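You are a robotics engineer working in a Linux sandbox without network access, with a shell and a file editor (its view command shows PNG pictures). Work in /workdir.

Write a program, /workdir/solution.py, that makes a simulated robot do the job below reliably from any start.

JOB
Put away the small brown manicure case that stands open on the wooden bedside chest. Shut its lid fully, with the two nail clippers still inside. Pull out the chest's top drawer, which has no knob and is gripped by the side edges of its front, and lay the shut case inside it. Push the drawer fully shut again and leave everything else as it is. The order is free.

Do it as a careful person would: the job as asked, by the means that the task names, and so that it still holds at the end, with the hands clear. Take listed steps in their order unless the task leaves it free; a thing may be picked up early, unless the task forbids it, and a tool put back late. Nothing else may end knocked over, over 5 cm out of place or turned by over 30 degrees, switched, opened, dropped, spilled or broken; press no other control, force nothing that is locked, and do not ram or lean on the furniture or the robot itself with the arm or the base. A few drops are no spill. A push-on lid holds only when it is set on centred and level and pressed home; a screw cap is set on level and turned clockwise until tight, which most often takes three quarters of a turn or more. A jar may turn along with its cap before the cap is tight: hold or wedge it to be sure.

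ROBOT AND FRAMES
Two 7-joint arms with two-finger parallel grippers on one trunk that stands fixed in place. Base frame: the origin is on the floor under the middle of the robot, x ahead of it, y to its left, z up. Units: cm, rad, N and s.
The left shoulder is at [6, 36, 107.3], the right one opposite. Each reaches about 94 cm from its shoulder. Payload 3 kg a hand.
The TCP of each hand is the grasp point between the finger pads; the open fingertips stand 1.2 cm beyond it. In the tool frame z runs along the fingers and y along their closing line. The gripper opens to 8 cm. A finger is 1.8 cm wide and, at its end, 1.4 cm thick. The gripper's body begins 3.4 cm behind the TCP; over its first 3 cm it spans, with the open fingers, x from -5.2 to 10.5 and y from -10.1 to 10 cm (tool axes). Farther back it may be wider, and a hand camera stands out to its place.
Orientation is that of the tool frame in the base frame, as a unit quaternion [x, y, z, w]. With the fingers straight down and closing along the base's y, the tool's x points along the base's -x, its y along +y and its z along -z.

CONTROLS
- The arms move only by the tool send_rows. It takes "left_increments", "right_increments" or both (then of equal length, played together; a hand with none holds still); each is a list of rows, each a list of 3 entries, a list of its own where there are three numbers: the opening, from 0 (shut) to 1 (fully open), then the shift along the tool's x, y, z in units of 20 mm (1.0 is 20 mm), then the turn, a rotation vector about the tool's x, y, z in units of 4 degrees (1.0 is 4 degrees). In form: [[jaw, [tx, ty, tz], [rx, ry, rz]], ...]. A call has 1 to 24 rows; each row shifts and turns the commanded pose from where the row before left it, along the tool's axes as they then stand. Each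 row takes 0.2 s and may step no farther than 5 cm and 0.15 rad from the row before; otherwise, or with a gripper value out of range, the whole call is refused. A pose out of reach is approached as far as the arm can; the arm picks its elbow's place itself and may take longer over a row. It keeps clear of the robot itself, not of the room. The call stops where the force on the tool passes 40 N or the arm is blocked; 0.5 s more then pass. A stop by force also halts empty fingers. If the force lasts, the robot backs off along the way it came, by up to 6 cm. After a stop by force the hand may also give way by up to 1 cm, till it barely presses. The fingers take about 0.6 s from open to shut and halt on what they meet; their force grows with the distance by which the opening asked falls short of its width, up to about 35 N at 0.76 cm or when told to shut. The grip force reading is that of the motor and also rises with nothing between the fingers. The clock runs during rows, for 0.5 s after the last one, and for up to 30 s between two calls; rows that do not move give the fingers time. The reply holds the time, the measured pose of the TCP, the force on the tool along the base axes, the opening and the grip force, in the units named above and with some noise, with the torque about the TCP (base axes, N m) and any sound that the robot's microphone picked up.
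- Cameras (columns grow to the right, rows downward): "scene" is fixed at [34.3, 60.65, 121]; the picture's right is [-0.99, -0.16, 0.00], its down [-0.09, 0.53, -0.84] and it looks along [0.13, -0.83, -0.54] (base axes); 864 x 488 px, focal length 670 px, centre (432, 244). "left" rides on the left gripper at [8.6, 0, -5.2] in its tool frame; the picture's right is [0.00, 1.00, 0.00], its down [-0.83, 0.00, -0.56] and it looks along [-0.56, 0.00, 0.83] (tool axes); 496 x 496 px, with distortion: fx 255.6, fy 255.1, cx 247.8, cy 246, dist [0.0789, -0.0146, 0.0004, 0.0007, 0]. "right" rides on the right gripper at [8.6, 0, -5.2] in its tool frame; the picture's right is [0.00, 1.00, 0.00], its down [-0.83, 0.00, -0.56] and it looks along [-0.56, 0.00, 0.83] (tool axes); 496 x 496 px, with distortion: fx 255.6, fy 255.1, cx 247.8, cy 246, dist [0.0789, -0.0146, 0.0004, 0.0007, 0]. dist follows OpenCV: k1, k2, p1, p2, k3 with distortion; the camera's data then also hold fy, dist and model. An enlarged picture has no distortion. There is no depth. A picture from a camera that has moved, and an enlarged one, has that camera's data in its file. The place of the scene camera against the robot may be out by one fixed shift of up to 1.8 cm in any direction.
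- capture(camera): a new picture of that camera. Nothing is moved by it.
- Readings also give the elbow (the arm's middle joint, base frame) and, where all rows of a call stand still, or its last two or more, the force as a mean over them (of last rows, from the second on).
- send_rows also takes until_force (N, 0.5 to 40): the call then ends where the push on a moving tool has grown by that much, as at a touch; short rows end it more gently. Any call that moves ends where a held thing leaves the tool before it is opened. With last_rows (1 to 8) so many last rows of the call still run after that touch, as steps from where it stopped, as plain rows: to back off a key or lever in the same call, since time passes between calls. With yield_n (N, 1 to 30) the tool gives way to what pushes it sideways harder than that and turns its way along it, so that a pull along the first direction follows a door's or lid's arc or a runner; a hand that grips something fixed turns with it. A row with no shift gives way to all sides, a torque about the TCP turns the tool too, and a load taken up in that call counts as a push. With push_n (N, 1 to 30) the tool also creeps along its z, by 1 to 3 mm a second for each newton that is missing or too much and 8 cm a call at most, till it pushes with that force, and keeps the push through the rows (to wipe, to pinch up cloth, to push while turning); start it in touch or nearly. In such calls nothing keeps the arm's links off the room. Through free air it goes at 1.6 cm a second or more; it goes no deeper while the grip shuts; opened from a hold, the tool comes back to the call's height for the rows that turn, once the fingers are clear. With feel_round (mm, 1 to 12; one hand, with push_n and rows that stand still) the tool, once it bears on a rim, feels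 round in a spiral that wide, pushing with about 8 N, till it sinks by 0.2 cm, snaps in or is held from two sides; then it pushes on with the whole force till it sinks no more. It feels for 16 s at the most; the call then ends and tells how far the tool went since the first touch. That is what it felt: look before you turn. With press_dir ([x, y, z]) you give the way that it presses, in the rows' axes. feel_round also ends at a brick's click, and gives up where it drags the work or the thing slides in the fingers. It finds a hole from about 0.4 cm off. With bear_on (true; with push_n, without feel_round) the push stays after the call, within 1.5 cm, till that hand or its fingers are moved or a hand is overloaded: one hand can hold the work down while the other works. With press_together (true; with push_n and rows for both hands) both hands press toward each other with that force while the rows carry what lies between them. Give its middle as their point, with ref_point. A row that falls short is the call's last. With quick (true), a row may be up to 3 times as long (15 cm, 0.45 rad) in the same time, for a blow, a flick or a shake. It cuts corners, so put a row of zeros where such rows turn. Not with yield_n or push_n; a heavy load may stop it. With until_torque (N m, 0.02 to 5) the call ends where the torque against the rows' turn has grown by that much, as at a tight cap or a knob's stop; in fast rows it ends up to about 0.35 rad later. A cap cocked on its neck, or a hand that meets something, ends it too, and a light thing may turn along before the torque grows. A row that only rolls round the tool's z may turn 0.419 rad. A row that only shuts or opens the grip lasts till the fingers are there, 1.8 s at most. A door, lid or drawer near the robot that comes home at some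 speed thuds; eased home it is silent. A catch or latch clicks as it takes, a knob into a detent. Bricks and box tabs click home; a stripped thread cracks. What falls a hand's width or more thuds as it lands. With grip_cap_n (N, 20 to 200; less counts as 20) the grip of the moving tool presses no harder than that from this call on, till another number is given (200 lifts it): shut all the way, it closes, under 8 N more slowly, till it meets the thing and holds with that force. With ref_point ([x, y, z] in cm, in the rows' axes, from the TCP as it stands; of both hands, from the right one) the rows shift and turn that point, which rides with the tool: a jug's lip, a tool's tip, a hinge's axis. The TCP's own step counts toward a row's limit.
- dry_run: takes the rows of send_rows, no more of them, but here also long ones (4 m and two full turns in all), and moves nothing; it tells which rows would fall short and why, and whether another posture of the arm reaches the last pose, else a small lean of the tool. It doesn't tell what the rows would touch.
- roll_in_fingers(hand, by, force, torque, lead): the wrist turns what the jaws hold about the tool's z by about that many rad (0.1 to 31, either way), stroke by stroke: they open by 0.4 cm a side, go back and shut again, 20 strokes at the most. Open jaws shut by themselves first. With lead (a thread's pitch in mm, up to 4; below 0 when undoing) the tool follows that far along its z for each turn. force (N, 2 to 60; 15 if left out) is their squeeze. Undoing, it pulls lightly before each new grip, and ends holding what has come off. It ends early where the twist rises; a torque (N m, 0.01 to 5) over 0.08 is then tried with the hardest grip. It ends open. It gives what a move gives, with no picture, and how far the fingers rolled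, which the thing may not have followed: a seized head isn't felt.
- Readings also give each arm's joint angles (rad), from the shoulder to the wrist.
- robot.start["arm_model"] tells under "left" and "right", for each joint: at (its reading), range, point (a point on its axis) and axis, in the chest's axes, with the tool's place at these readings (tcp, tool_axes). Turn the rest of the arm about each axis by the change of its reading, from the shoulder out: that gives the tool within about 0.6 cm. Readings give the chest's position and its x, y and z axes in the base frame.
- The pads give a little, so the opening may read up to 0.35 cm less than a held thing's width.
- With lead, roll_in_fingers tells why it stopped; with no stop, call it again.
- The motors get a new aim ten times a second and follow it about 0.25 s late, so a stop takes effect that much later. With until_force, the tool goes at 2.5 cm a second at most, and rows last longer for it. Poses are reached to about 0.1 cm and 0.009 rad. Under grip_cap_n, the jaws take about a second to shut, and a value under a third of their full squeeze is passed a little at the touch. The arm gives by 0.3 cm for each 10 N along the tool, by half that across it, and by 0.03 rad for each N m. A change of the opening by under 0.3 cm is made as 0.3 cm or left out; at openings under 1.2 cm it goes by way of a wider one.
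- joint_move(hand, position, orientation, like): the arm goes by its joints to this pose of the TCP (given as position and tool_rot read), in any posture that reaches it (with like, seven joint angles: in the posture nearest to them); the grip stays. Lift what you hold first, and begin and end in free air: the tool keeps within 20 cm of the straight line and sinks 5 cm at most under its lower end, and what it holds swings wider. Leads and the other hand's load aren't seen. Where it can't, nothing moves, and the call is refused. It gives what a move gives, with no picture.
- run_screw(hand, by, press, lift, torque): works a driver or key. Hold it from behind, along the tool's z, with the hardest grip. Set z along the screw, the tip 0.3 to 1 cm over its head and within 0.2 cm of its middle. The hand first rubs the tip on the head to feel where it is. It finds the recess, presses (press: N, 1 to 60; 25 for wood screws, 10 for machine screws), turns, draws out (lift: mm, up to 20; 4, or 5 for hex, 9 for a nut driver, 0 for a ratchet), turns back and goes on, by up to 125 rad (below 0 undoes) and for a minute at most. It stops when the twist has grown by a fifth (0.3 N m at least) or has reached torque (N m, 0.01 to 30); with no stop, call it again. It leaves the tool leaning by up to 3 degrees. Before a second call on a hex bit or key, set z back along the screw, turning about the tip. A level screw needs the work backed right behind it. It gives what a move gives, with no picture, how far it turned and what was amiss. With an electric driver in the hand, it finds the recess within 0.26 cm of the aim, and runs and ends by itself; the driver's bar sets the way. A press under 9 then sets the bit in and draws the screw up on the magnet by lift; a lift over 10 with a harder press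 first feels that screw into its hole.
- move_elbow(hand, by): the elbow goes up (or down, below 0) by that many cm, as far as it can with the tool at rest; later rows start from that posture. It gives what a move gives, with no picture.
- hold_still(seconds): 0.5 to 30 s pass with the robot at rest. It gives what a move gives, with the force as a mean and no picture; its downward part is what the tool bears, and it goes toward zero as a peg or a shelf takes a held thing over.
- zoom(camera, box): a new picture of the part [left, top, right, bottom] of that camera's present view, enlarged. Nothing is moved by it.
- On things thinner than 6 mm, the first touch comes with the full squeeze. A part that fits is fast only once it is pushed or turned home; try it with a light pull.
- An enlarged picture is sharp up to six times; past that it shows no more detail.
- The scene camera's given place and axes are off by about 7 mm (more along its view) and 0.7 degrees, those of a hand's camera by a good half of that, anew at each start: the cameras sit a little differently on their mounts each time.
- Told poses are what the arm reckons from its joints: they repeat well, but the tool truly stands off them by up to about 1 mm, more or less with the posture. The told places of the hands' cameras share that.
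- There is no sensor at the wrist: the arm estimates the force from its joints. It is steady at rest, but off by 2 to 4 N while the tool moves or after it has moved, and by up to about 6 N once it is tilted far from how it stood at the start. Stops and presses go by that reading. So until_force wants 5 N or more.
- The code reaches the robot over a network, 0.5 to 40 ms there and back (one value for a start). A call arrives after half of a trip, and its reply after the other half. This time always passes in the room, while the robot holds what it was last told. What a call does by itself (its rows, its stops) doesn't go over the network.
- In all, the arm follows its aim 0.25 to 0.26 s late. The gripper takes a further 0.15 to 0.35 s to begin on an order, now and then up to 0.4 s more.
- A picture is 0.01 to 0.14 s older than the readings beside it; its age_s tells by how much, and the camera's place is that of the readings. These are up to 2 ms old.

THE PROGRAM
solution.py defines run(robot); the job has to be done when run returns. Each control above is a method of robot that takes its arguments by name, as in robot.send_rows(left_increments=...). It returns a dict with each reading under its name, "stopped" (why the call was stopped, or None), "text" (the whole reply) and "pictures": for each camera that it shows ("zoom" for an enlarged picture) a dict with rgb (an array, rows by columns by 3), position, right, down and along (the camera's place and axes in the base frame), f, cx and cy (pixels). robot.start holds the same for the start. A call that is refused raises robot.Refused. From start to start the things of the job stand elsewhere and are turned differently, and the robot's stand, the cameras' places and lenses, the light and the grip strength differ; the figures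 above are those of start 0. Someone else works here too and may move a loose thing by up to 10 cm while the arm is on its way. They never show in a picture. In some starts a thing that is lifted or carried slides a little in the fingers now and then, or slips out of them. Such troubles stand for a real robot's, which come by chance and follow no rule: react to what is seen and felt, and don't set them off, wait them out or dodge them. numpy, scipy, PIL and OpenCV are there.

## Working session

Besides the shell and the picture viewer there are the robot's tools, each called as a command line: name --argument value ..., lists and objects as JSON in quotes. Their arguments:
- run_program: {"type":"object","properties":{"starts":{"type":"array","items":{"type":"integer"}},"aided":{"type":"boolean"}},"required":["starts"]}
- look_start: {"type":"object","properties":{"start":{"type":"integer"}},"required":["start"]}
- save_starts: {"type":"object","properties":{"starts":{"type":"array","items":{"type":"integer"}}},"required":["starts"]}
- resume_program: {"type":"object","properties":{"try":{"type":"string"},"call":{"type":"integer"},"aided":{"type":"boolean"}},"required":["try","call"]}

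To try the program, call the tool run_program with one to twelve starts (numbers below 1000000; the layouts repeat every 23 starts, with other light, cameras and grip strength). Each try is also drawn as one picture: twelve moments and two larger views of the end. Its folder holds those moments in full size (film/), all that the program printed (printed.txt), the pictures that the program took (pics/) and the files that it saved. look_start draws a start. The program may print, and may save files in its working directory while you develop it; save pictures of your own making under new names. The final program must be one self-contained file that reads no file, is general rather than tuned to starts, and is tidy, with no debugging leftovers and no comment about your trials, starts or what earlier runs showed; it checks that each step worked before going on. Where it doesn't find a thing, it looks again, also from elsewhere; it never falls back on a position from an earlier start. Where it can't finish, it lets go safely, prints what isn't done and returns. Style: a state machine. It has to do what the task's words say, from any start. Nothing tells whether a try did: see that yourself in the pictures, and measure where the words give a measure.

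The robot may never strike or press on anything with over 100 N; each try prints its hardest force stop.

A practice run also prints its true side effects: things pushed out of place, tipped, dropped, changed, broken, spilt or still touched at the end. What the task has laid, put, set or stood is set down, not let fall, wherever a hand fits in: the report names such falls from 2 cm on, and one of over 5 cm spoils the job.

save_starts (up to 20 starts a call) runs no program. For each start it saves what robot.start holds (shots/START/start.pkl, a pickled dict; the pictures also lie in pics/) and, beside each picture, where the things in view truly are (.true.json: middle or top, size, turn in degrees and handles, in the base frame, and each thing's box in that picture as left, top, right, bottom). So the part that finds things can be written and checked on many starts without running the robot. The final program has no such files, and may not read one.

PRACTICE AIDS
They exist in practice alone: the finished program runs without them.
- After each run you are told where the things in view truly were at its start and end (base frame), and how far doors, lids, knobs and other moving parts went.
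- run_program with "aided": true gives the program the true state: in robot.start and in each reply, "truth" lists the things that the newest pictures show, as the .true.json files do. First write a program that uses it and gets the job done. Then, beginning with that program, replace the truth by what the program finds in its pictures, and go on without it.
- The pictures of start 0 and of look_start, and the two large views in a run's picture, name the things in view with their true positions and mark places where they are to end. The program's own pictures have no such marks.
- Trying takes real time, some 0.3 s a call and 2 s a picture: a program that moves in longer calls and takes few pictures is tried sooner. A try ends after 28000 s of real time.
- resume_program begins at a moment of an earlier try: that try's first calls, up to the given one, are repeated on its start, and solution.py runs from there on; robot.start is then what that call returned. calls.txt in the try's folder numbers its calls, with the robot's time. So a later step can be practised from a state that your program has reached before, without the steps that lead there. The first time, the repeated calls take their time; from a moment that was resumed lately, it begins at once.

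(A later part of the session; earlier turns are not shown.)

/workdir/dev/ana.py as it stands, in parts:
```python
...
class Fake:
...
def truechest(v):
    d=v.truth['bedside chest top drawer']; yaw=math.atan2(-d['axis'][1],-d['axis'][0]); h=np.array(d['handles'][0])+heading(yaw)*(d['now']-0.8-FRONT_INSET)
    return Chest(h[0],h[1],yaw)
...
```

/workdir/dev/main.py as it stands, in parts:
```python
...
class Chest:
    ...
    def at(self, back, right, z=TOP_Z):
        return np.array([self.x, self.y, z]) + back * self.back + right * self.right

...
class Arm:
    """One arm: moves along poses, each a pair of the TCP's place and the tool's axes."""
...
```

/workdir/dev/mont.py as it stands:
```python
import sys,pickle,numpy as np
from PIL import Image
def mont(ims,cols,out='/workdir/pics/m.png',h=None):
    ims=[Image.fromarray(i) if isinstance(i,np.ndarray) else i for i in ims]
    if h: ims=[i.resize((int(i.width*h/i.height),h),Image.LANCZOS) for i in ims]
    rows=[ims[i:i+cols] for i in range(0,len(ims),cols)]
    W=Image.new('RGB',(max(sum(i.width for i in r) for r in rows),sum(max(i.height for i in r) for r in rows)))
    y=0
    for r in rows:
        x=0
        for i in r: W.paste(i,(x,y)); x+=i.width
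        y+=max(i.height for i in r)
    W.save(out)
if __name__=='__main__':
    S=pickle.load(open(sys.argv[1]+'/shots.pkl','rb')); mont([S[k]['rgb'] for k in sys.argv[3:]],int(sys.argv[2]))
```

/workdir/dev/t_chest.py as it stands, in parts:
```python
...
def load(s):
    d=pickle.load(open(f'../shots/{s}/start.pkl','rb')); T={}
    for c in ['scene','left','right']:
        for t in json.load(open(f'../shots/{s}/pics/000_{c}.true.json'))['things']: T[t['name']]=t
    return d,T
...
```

View /workdir/pics/m.png

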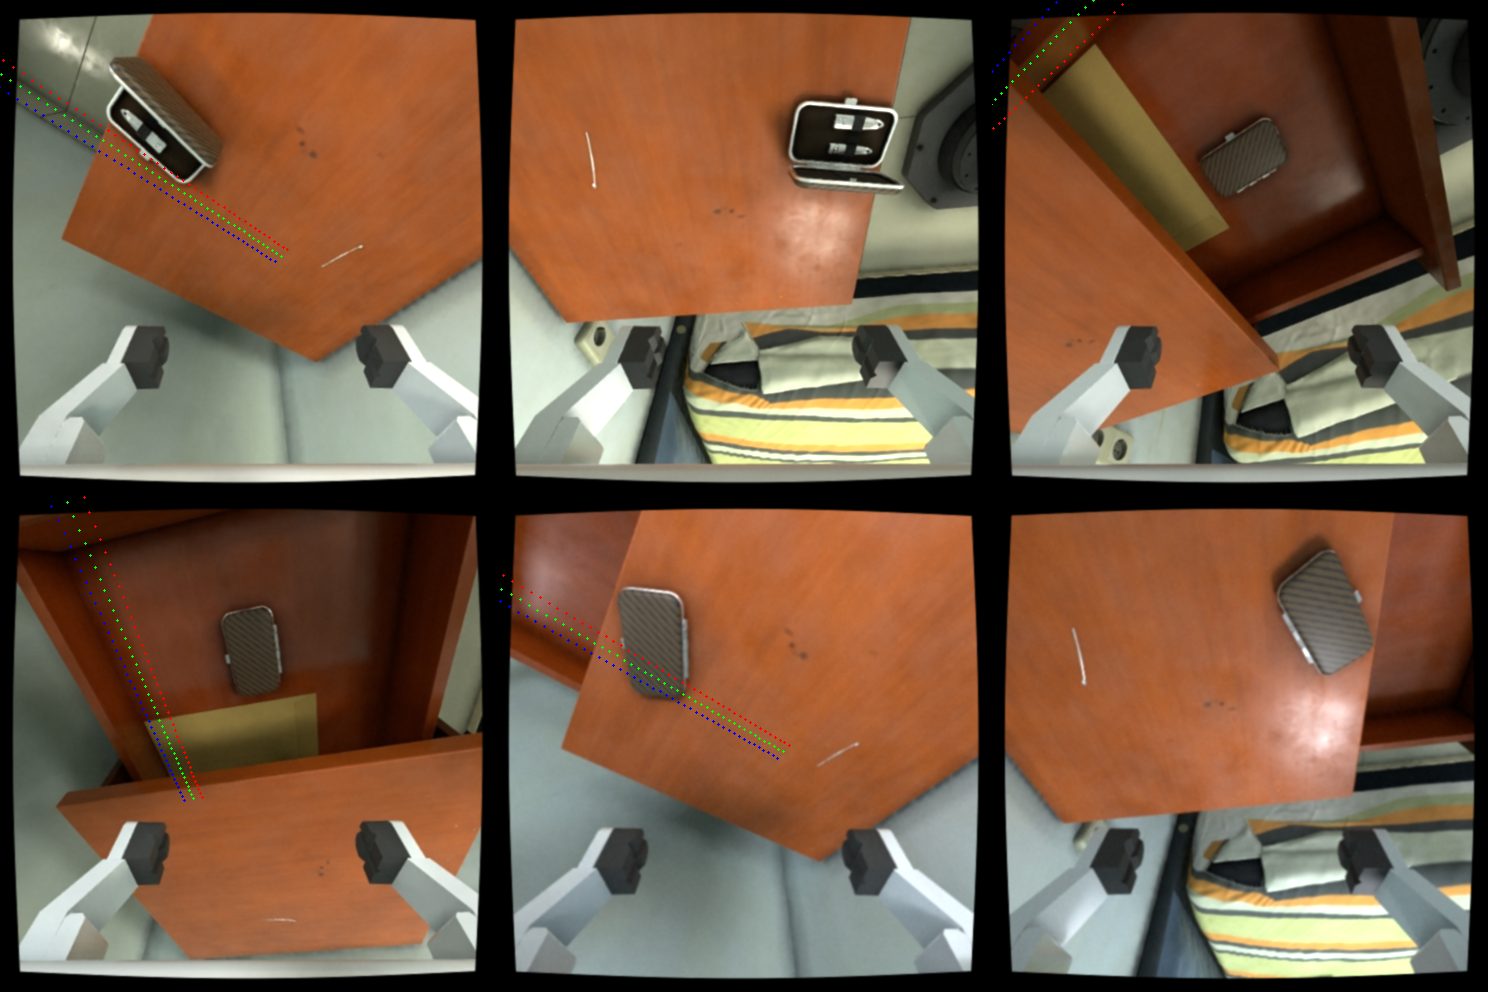

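```bash
cd /workdir/dev; cat > k5.py <<'E'
from ana import *
import re
def links(L,joints):
    axes, shift, points, spindles = np.eye(3), np.zeros(3), [], []
    turns = Rotation.from_rotvec(L.spindles * (joints - L.zero)[:, None]).as_matrix()
    for point, spindle, turned in zip(L.points, L.spindles, turns):
        points.append(axes @ point + shift); spindles.append(axes @ spindle); axes = axes @ turned; shift = points[-1] - axes @ point
    return np.array(points),np.array(spindles)
if __name__=='__main__':
  for run in ('011_start24','011_start29','011_start33','011_start23'):
    D=pickle.load(open('../runs/'+run+'/log.pkl','rb')); st=D['start']; A={n:Arm(Fake(st),n) for n in ('left','right')}
    class v: truth=D['log'][-1]['truth']
    ch=truechest(v); print(run,'right side y',ch.at(0,48)[1])
    for l in open('../runs/'+run+'/log.txt'):
        m=re.match(r'(\d+) t \S+ (\w+) .*?\[(.*?)\] F .* q \[(.*?)\]',l)
        if not m: continue
        h=m.group(2); q=np.array(m.group(4).split(),float); p=np.array(m.group(3).split(','),float); P,S=links(A[h].linkage,q)
        out=lambda x:(x-ch.at(0,48))@ch.right
        if h=='right' and p[2]>87 and p[0]<50:
            print('  ',m.group(1),'HIT' if 'outside' in l else 'ok ','elbow %.1f'%out(P[3]),'el+-6 %.1f'%max(out(P[3]+6*S[3]),out(P[3]-6*S[3])),'wrist %.1f'%out(P[5]),'S5.out %.2f'%(S[5]@ch.right),' fore', ['%.1f'%out(P[5]-k*S[4]-7*S[5]) for k in (0,10,20)],P[5])
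        if 'body' in l or p[0]<37: print('  ',m.group(1),h,'BODY' if 'body' in l else 'ok  ',p,'wrist',P[5],'S5',S[5],'fl',P[6])
E
python k5.py
```

```text
011_start24 right side y -40.5
   21 ok  elbow -3.3 el+-6 2.7 wrist -4.1 S5.out -1.00  fore ['2.9', '3.1', '3.4'] [ 35.06 -36.36 112.88]
   36 left ok   [35.94  7.8  56.18] wrist [27.17  9.04 76.98] S5 [ 0.18  0.98 -0.01] fl [35.89  7.36 66.35]
   37 left ok   [35.73  7.92 56.17] wrist [27.16  9.53 76.95] S5 [ 0.17  0.98 -0.  ] fl [35.82  8.01 66.25]
   38 left ok   [35.72 10.99 56.15] wrist [26.83 12.5  76.74] S5 [0.14 0.99 0.  ] fl [35.52 11.27 66.03]
   59 ok  elbow -1.7 el+-6 4.3 wrist -3.4 S5.out -0.99  fore ['3.6', '4.1', '4.7'] [ 35.66 -37.09 113.05]
   60 left ok   [31.45 -5.53 60.51] wrist [26.88  3.19 80.69] S5 [ 0.9  -0.28  0.33] fl [28.25 -5.24 69.79]
   61 left ok   [31.48 -5.49 60.5 ] wrist [26.88  3.19 80.69] S5 [ 0.9  -0.28  0.33] fl [28.25 -5.24 69.79]
   62 left BODY [31.48 -5.49 60.5 ] wrist [26.88  3.19 80.69] S5 [ 0.9  -0.28  0.33] fl [28.25 -5.24 69.79]
   68 HIT elbow -1.0 el+-6 5.0 wrist -4.4 S5.out -0.98  fore ['2.5', '3.5', '4.5'] [ 36.   -36.15 110.99]
   73 HIT elbow -1.0 el+-6 4.9 wrist -5.4 S5.out -0.95  fore ['1.3', '2.5', '3.7'] [ 36.15 -35.15 109.25]
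   79 HIT elbow -1.2 el+-6 4.8 wrist -6.9 S5.out -0.95  fore ['-0.3', '1.2', '2.6'] [ 37.03 -33.6  109.2 ]
   84 HIT elbow -1.6 el+-6 4.3 wrist -6.6 S5.out -0.95  fore ['-0.0', '1.3', '2.5'] [ 37.07 -33.88 108.79]
011_start29 right side y -45.5
   21 ok  elbow -8.4 el+-6 -2.4 wrist -9.1 S5.out -1.00  fore ['-2.1', '-1.9', '-1.7'] [ 35.05 -36.37 112.92]
   36 left ok   [36.12  3.28 56.09] wrist [27.42  4.53 76.92] S5 [ 0.16  0.99 -0.01] fl [36.12  2.95 66.25]
   37 left ok   [35.83  3.28 56.11] wrist [27.19  4.84 76.86] S5 [ 0.17  0.99 -0.  ] fl [35.93  3.32 66.22]
   38 left ok   [35.62  3.42 56.01] wrist [26.92  4.68 76.83] S5 [0.18 0.98 0.  ] fl [35.61  3.11 66.15]
   39 left ok   [35.67  6.46 56.03] wrist [26.96  7.34 76.75] S5 [ 0.12  0.99 -0.  ] fl [35.73  6.22 66.09]
   75 ok  elbow -5.7 el+-6 0.3 wrist -8.3 S5.out -0.99  fore ['-1.4', '-0.6', '0.3'] [ 35.33 -37.15 113.03]
   76 left ok   [33.06  3.18 75.62] wrist [25.35  9.67 95.85] S5 [0.85 0.51 0.16] fl [31.44  2.77 85.49]
   77 left ok   [31.35 -2.01 60.51] wrist [26.53  6.52 80.79] S5 [0.98 0.09 0.2 ] fl [29.41 -2.25 70.46]
   78 left ok   [31.38 -1.99 60.51] wrist [26.53  6.52 80.79] S5 [0.98 0.09 0.2 ] fl [29.41 -2.25 70.46]
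   79 left BODY [31.42 -1.97 60.42] wrist [26.46  6.77 80.46] S5 [0.98 0.09 0.19] fl [29.31 -1.89 70.03]
   86 ok  elbow -2.5 el+-6 3.3 wrist -7.3 S5.out -0.97  fore ['-0.5', '1.0', '2.6'] [ 35.33 -38.23 112.74]
   87 left ok   [33.07  3.14 75.7 ] wrist [25.37  9.66 95.91] S5 [0.84 0.52 0.16] fl [31.63  2.85 85.6 ]
   88 left ok   [31.35 -2.06 60.57] wrist [26.37  6.88 80.75] S5 [0.97 0.11 0.2 ] fl [29.44 -1.77 70.37]
   89 left ok   [31.36 -2.05 60.58] wrist [26.37  6.88 80.75] S5 [0.97 0.11 0.2 ] fl [29.44 -1.77 70.37]
   90 left BODY [31.38 -2.03 60.48] wrist [26.53  6.52 80.79] S5 [0.97 0.11 0.2 ] fl [29.61 -2.23 70.5 ]
   97 HIT elbow -2.2 el+-6 3.7 wrist -8.0 S5.out -0.94  fore ['-1.4', '0.4', '2.2'] [ 35.92 -37.55 111.32]
   102 HIT elbow -1.8 el+-6 4.1 wrist -8.6 S5.out -0.92  fore ['-2.1', '-0.1', '1.9'] [ 36.67 -36.95 110.55]
   107 ok  elbow -20.3 el+-6 -14.6 wrist -13.0 S5.out -0.93  fore ['-6.5', '-8.9', '-11.3'] [ 35.8  -32.48 112.93]
011_start33 right side y -45.5
   21 ok  elbow -8.3 el+-6 -2.3 wrist -8.8 S5.out -1.00  fore ['-1.8', '-1.6', '-1.4'] [ 35.31 -36.68 113.17]
   37 left ok   [35.58  2.51 56.34] wrist [27.17  4.98 77.12] S5 [ 0.32  0.95 -0.01] fl [35.53  2.09 66.45]
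   38 left ok   [35.47  2.63 56.46] wrist [26.94  5.29 77.06] S5 [ 0.32  0.95 -0.  ] fl [35.23  2.48 66.32]
   39 left ok   [35.51  5.8  56.49] wrist [26.96  8.16 77.23] S5 [ 0.28  0.96 -0.  ] fl [35.36  5.63 66.51]
   60 ok  elbow -6.8 el+-6 -0.8 wrist -8.4 S5.out -1.00  fore ['-1.5', '-0.9', '-0.4'] [ 35.36 -37.06 112.83]
   61 ok  elbow -6.7 el+-6 -0.7 wrist -8.7 S5.out -0.99  fore ['-1.8', '-1.1', '-0.5'] [ 35.32 -36.79 113.1 ]
   62 left ok   [30.91 -2.62 60.62] wrist [26.22  6.33 80.76] S5 [0.98 0.07 0.19] fl [28.91 -2.37 70.32]
   63 left ok   [31.19 -2.75 60.63] wrist [26.37  5.97 80.81] S5 [0.98 0.08 0.2 ] fl [29.17 -2.93 70.57]
   64 left ok   [31.19 -2.75 60.63] wrist [26.37  5.97 80.81] S5 [0.98 0.08 0.2 ] fl [29.17 -2.93 70.57]
   65 left BODY [31.19 -2.76 60.49] wrist [26.3   6.23 80.47] S5 [0.98 0.08 0.2 ] fl [29.08 -2.57 70.14]
   72 ok  elbow -3.9 el+-6 2.1 wrist -7.3 S5.out -0.98  fore ['-0.5', '0.7', '1.9'] [ 35.61 -38.19 112.92]
   73 left ok   [31.19 -2.72 60.56] wrist [27.2   5.99 80.97] S5 [ 0.98 -0.02  0.19] fl [29.02 -2.88 70.48]
   74 left ok   [31.17 -2.73 60.58] wrist [27.28  5.95 81.07] S5 [ 0.98 -0.02  0.2 ] fl [29.25 -2.91 70.6 ]
   75 left BODY [31.18 -2.74 59.98] wrist [27.29  6.11 80.44] S5 [ 0.98 -0.01  0.2 ] fl [29.34 -2.65 69.9 ]
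   81 HIT elbow -0.8 el+-6 5.0 wrist -6.8 S5.out -0.94  fore ['-0.2', '1.7', '3.7'] [ 36.   -38.68 112.27]
   86 HIT elbow -1.4 el+-6 4.4 wrist -8.2 S5.out -0.92  fore ['-1.8', '0.3', '2.4'] [ 36.65 -37.27 110.52]
   91 ok  elbow -20.3 el+-6 -14.6 wrist -12.7 S5.out -0.92  fore ['-6.3', '-8.7', '-11.2'] [ 35.83 -32.77 112.93]
011_start23 right side y -50.5
   21 ok  elbow -13.9 el+-6 -7.9 wrist -14.2 S5.out -1.00  fore ['-7.2', '-7.1', '-7.0'] [ 35.36 -36.32 112.94]
   33 ok  elbow -13.9 el+-6 -7.9 wrist -14.2 S5.out -1.00  fore ['-7.2', '-7.1', '-7.0'] [ 35.3  -36.32 113.23]
   40 right ok   [35.76 -2.38 56.21] wrist [27.48  0.16 77.1 ] S5 [0.27 0.96 0.01] fl [36.02 -2.15 66.45]
   41 right ok   [35.76 -2.39 56.2 ] wrist [27.05  0.27 76.94] S5 [0.27 0.96 0.01] fl [35.51 -2.   66.21]
   42 right ok   [35.55  0.73 56.18] wrist [26.61  2.09 76.74] S5 [0.13 0.99 0.  ] fl [35.33  0.91 66.05]
   65 ok  elbow -29.2 el+-6 -23.8 wrist -18.9 S5.out -0.87  fore ['-12.8', '-16.1', '-19.4'] [ 36.31 -31.63 113.1 ]
   68 left ok   [31.3  -7.75 60.58] wrist [26.45  0.9  80.91] S5 [0.97 0.15 0.2 ] fl [29.89 -7.76 70.65]
   69 left ok   [31.31 -7.72 60.59] wrist [26.1   0.69 80.91] S5 [0.97 0.14 0.2 ] fl [29.45 -8.1  70.74]
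   70 left BODY [31.35 -7.71 57.97] wrist [28.31  1.01 78.49] S5 [ 0.97 -0.11  0.2 ] fl [29.5  -7.69 67.77]
   76 right ok   [ 31.39 -15.7   60.6 ] wrist [23.11 -8.03 79.98] S5 [0.86 0.48 0.17] fl [ 29.37 -15.83  70.4 ]
   77 right ok   [ 31.38 -15.72  60.59] wrist [23.11 -8.03 79.98] S5 [0.86 0.48 0.17] fl [ 29.37 -15.83  70.4 ]
   78 right ok   [ 31.38 -15.71  55.56] wrist [23.24 -8.15 74.95] S5 [0.86 0.48 0.17] fl [ 29.46 -15.92  65.32]
   79 right ok   [ 34.31 -15.69  55.6 ] wrist [26.25 -8.03 75.24] S5 [0.86 0.48 0.17] fl [ 32.57 -15.75  65.64]
   85 ok  elbow -32.6 el+-6 -27.6 wrist -19.3 S5.out -0.82  fore ['-13.5', '-17.8', '-22.0'] [ 36.63 -31.25 112.81]
   86 ok  elbow -32.8 el+-6 -27.9 wrist -19.5 S5.out -0.82  fore ['-13.7', '-18.0', '-22.2'] [ 36.86 -31.02 113.14]
```

```bash
cd /workdir/dev; for s in 36 39 44 41 45; do echo == $s; grep -A9 'STATE shut_drawer' ../runs/011_start$s/log.txt | tail -6 | sed 's/ q \[.*el \[[^]]*\]//' | cut -c1-200; done; grep -h 'CAL' ../runs/011_start*/log.txt | tr '\n' ' '; echo; grep -h "until_force': 7" ../runs/011_start*/log.txt | grep -v ' 4[56]\.[0-9]*\] F' | sed 's/ q \[.*el \[[^]]*\]//' | cut -c1-150
```

```text
== 36
63 t 125.2 right 6  [41.33, -46.79, 60.54] F [-1.8, -0.9, 2.5] o 7.99 
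64 t 126.8 right 1  [41.34, -46.82, 60.57] F [-1.2, -1.2, 1.6] o 0.0 
65 t 129.3 right 5 {'until_force': 10} [41.28, -46.8, 55.61] F [-2.0, -1.3, 0.4] o 0.0 
66 t 132.0 right 11  [44.22, -46.91, 55.64] F [-6.6, -0.9, 0.4] o 0.0 
67 t 137.1 right 23  [66.57, -46.95, 55.72] F [-3.3, -1.0, -1.6] o 0.0 
68 t 138.9 right 6  [67.82, -46.94, 55.73] F [-3.5, -1.1, 0.5] o 0.0 
== 39
68 t 131.0 left 11  [39.15, -4.64, 55.64] F [-4.5, -2.1, 0.4] o 0.0 
69 t 136.2 left 23  [54.91, 11.12, 55.65] F [-3.2, -4.0, -0.7] o 0.0 
70 t 137.9 left 6  [55.8, 12.0, 55.65] F [-4.2, -4.3, -0.8] o 0.0 
71 t 142.9 left 24 {'until_force': 12} [56.34, 12.58, 55.7] F [-2.3, -0.6, 1.1] o 0.0 ['heard: thud', 'stopped in row 22 (left hand): the force on the tool changed by as much as was asked; the command
72 t 145.6 left 20 {'until_force': 12} [56.3, 12.62, 55.7] F [-2.9, -0.4, 1.0] o 0.0 ['stopped in row 11 (left hand): the force on the tool changed by as much as was asked; the commanded pose now l']
73 t 146.7 left 3  [54.56, 10.87, 55.71] F [-1.0, 1.0, 0.0] o 0.0 
== 44
66 t 130.2 right 6  [36.28, -32.02, 60.61] F [1.2, 2.0, 0.3] o 8.0 
67 t 131.8 right 1  [36.3, -31.99, 60.59] F [1.0, 2.7, -0.2] o 0.0 
68 t 134.3 right 5 {'until_force': 10} [36.31, -31.98, 55.6] F [0.3, -0.3, 1.3] o 0.0 
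69 t 136.8 right 10  [39.13, -32.0, 55.62] F [-3.2, 2.8, 0.0] o 0.0 
70 t 141.9 right 23  [61.46, -32.06, 55.58] F [-3.4, 1.8, 0.4] o 0.0 
71 t 143.7 right 6  [62.79, -32.05, 55.61] F [-2.3, 0.2, 1.2] o 0.0 
== 41
67 t 130.4 left 10  [38.84, -4.54, 55.61] F [-1.9, -2.0, -0.3] o 0.0 
68 t 135.6 left 23  [54.57, 11.21, 55.64] F [-1.4, -1.9, 1.1] o 0.0 
69 t 137.3 left 6  [55.44, 12.06, 55.61] F [-3.6, -1.5, -1.4] o 0.0 
70 t 142.4 left 24 {'until_force': 12} [56.19, 12.8, 55.68] F [0.3, -1.1, 1.9] o 0.0 ['stopped in row 23 (left hand): the force on the tool changed by as much as was asked; the commanded pose now l']
71 t 145.5 left 16 {'until_force': 12} [56.18, 12.81, 55.67] F [0.4, -0.4, 0.8] o 0.0 ['stopped in row 13 (left hand): the force on the tool changed by as much as was asked; the commanded pose now l']
72 t 146.6 left 3  [54.39, 11.12, 55.67] F [0.3, 0.1, 1.7] o 0.0 
== 45
66 t 127.1 left 11  [45.77, 3.03, 55.62] F [-4.3, -2.6, 0.7] o 0.0 
67 t 132.2 left 23  [61.62, 18.59, 55.59] F [-2.9, -3.3, -0.9] o 0.0 
68 t 133.9 left 6  [62.47, 19.44, 55.58] F [-2.7, -4.2, -1.1] o 0.0 
69 t 138.8 left 24 {'until_force': 12} [63.03, 20.02, 55.69] F [-1.0, -1.6, -0.4] o 0.0 ['stopped in row 22 (left hand): the force on the tool changed by as much as was asked; the commanded pose now l
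70 t 141.7 left 18 {'until_force': 12} [63.01, 20.03, 55.68] F [-0.1, -1.1, -0.3] o 0.0 ['stopped in row 12 (left hand): the force on the tool changed by as much as was asked; the commanded pose now l
71 t 142.8 left 3  [61.25, 18.25, 55.69] F [0.5, 0.6, -0.3] o 0.0 
  CAL 0.79 [-0.25 -0.39  0.32]   CAL 0.82 [ 0.49  0.17 -0.06]   CAL 0.69 [-0.16 -0.13 -0.32]   CAL 0.75 [ 0.56 -0.53 -0.38]   CAL 0.58 [ 0.17 -0.12  0.22]   CAL 0.76 [-0.22  0.41  0.12]   CAL 0.65 [ 0.09 -0.04  0.32]   CAL 0.68 [-0.1  -0.09 -0.5 ]   CAL 0.75 [0.49 0.   0.05]   CAL 0.80 [-0.28  0.02  0.41]   CAL 0.83 [-0.27 -0.1   0.77]   CAL 0.70 [ 0.36 -0.29 -0.42]   CAL 0.74 [-0.32 -0.03  0.07]   CAL 0.63 [ 0.14 -0.64  0.2 ]   CAL 0.78 [ 0.73  0.16 -0.36]   CAL 0.81 [0.03 0.03 0.81]   CAL 0.76 [-0.29  0.33  0.1 ]   CAL 0.80 [ 0.26 -0.26 -0.13]   CAL 0.77 [-0.35 -0.1   0.82]   CAL 0.70 [-0.04 -0.29  0.58]   CAL 0.74 [ 0.76  0.22 -0.32]   CAL 0.66 [ 0.43 -0.15  0.16]   CAL 0.76 [ 0.5   0.43 -1.03]   CAL 0.68 [-0.07  0.44 -0.67]   CAL 0.74 [ 0.32 -0.47 -0.27] 
25 t 52.3 left 19 {'until_force': 7} [60.55, -1.89, 54.86] F [0.4, 6.7, 1.3] o 2.77 
37 t 76.1 right 16 {'until_force': 7} [53.46, -2.35, 56.18] F [-2.0, -0.7, -0.3] o 2.83 
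25 t 52.1 left 19 {'until_force': 7} [60.64, 8.06, 54.91] F [-2.7, 1.1, -1.7] o 2.75 
33 t 68.2 left 16 {'until_force': 7} [53.63, 7.77, 56.18] F [-1.2, 1.9, 0.6] o 2.82 
26 t 55.1 left 19 {'until_force': 7} [65.96, -1.85, 54.94] F [1.8, 3.3, 0.2] o 2.83 
37 t 79.5 right 17 {'until_force': 7} [58.82, -2.12, 56.21] F [0.9, 1.2, -0.4] o 2.83 
25 t 52.3 left 19 {'until_force': 7} [60.73, 3.42, 54.87] F [-2.4, -0.8, -0.6] o 2.83 
33 t 69.2 left 17 {'until_force': 7} [53.8, 3.29, 56.11] F [-0.8, 1.4, -0.1] o 2.76 
25 t 51.6 left 19 {'until_force': 7} [60.71, 3.18, 54.89] F [-0.1, 0.9, -0.5] o 2.82 ['stopped in row 19 (left hand): the force on the tool changed by
34 t 68.5 left 16 {'until_force': 7} [53.53, 2.5, 56.31] F [-0.5, 1.8, 1.0] o 2.83 
26 t 52.2 left 19 {'until_force': 7} [47.39, 24.45, 55.39] F [0.1, 0.5, 3.4] o 2.8 ['stopped in row 17 (left hand): the force on the tool changed by a
37 t 72.5 left 17 {'until_force': 7} [43.13, 18.6, 56.19] F [-1.1, 0.8, 0.7] o 2.8 
25 t 51.9 right 19 {'until_force': 7} [70.52, -16.23, 55.24] F [0.6, -0.4, -1.1] o 2.81 ['stopped in row 13 (right hand): the force on the tool change
35 t 74.1 right 16 {'until_force': 7} [63.6, -17.55, 56.25] F [-0.6, 0.2, 0.9] o 2.84 
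26 t 51.9 left 19 {'until_force': 7} [47.55, 24.51, 55.41] F [-1.9, 1.2, -0.5] o 2.77 ['stopped in row 14 (left hand): the force on the tool changed b
37 t 72.1 left 16 {'until_force': 7} [43.7, 18.63, 56.2] F [-1.7, 1.1, 0.6] o 2.77 
26 t 50.6 left 19 {'until_force': 7} [47.43, 24.46, 55.42] F [-1.5, 2.3, -2.2] o 2.77 ['stopped in row 16 (left hand): the force on the tool changed b
37 t 70.4 left 17 {'until_force': 7} [43.27, 18.61, 56.18] F [-1.6, 0.5, -0.6] o 2.81 
26 t 52.4 left 19 {'until_force': 7} [54.84, 31.09, 54.99] F [-0.4, 1.0, -1.0] o 2.78 
36 t 72.0 left 16 {'until_force': 7} [50.14, 26.04, 56.19] F [0.8, -0.8, 0.4] o 2.84 
26 t 53.2 left 19 {'until_force': 7} [65.58, -1.91, 54.89] F [1.4, -1.6, -0.6] o 2.85 ['stopped in row 19 (left hand): the force on the tool changed b
38 t 77.2 right 16 {'until_force': 7} [58.64, -2.73, 56.24] F [2.1, 4.5, 1.8] o 2.85 
26 t 51.0 left 19 {'until_force': 7} [54.88, 31.16, 55.0] F [-1.1, -1.2, -1.0] o 2.79 
36 t 70.8 left 16 {'until_force': 7} [50.14, 26.06, 56.19] F [-0.3, 0.2, -0.9] o 2.79 
```

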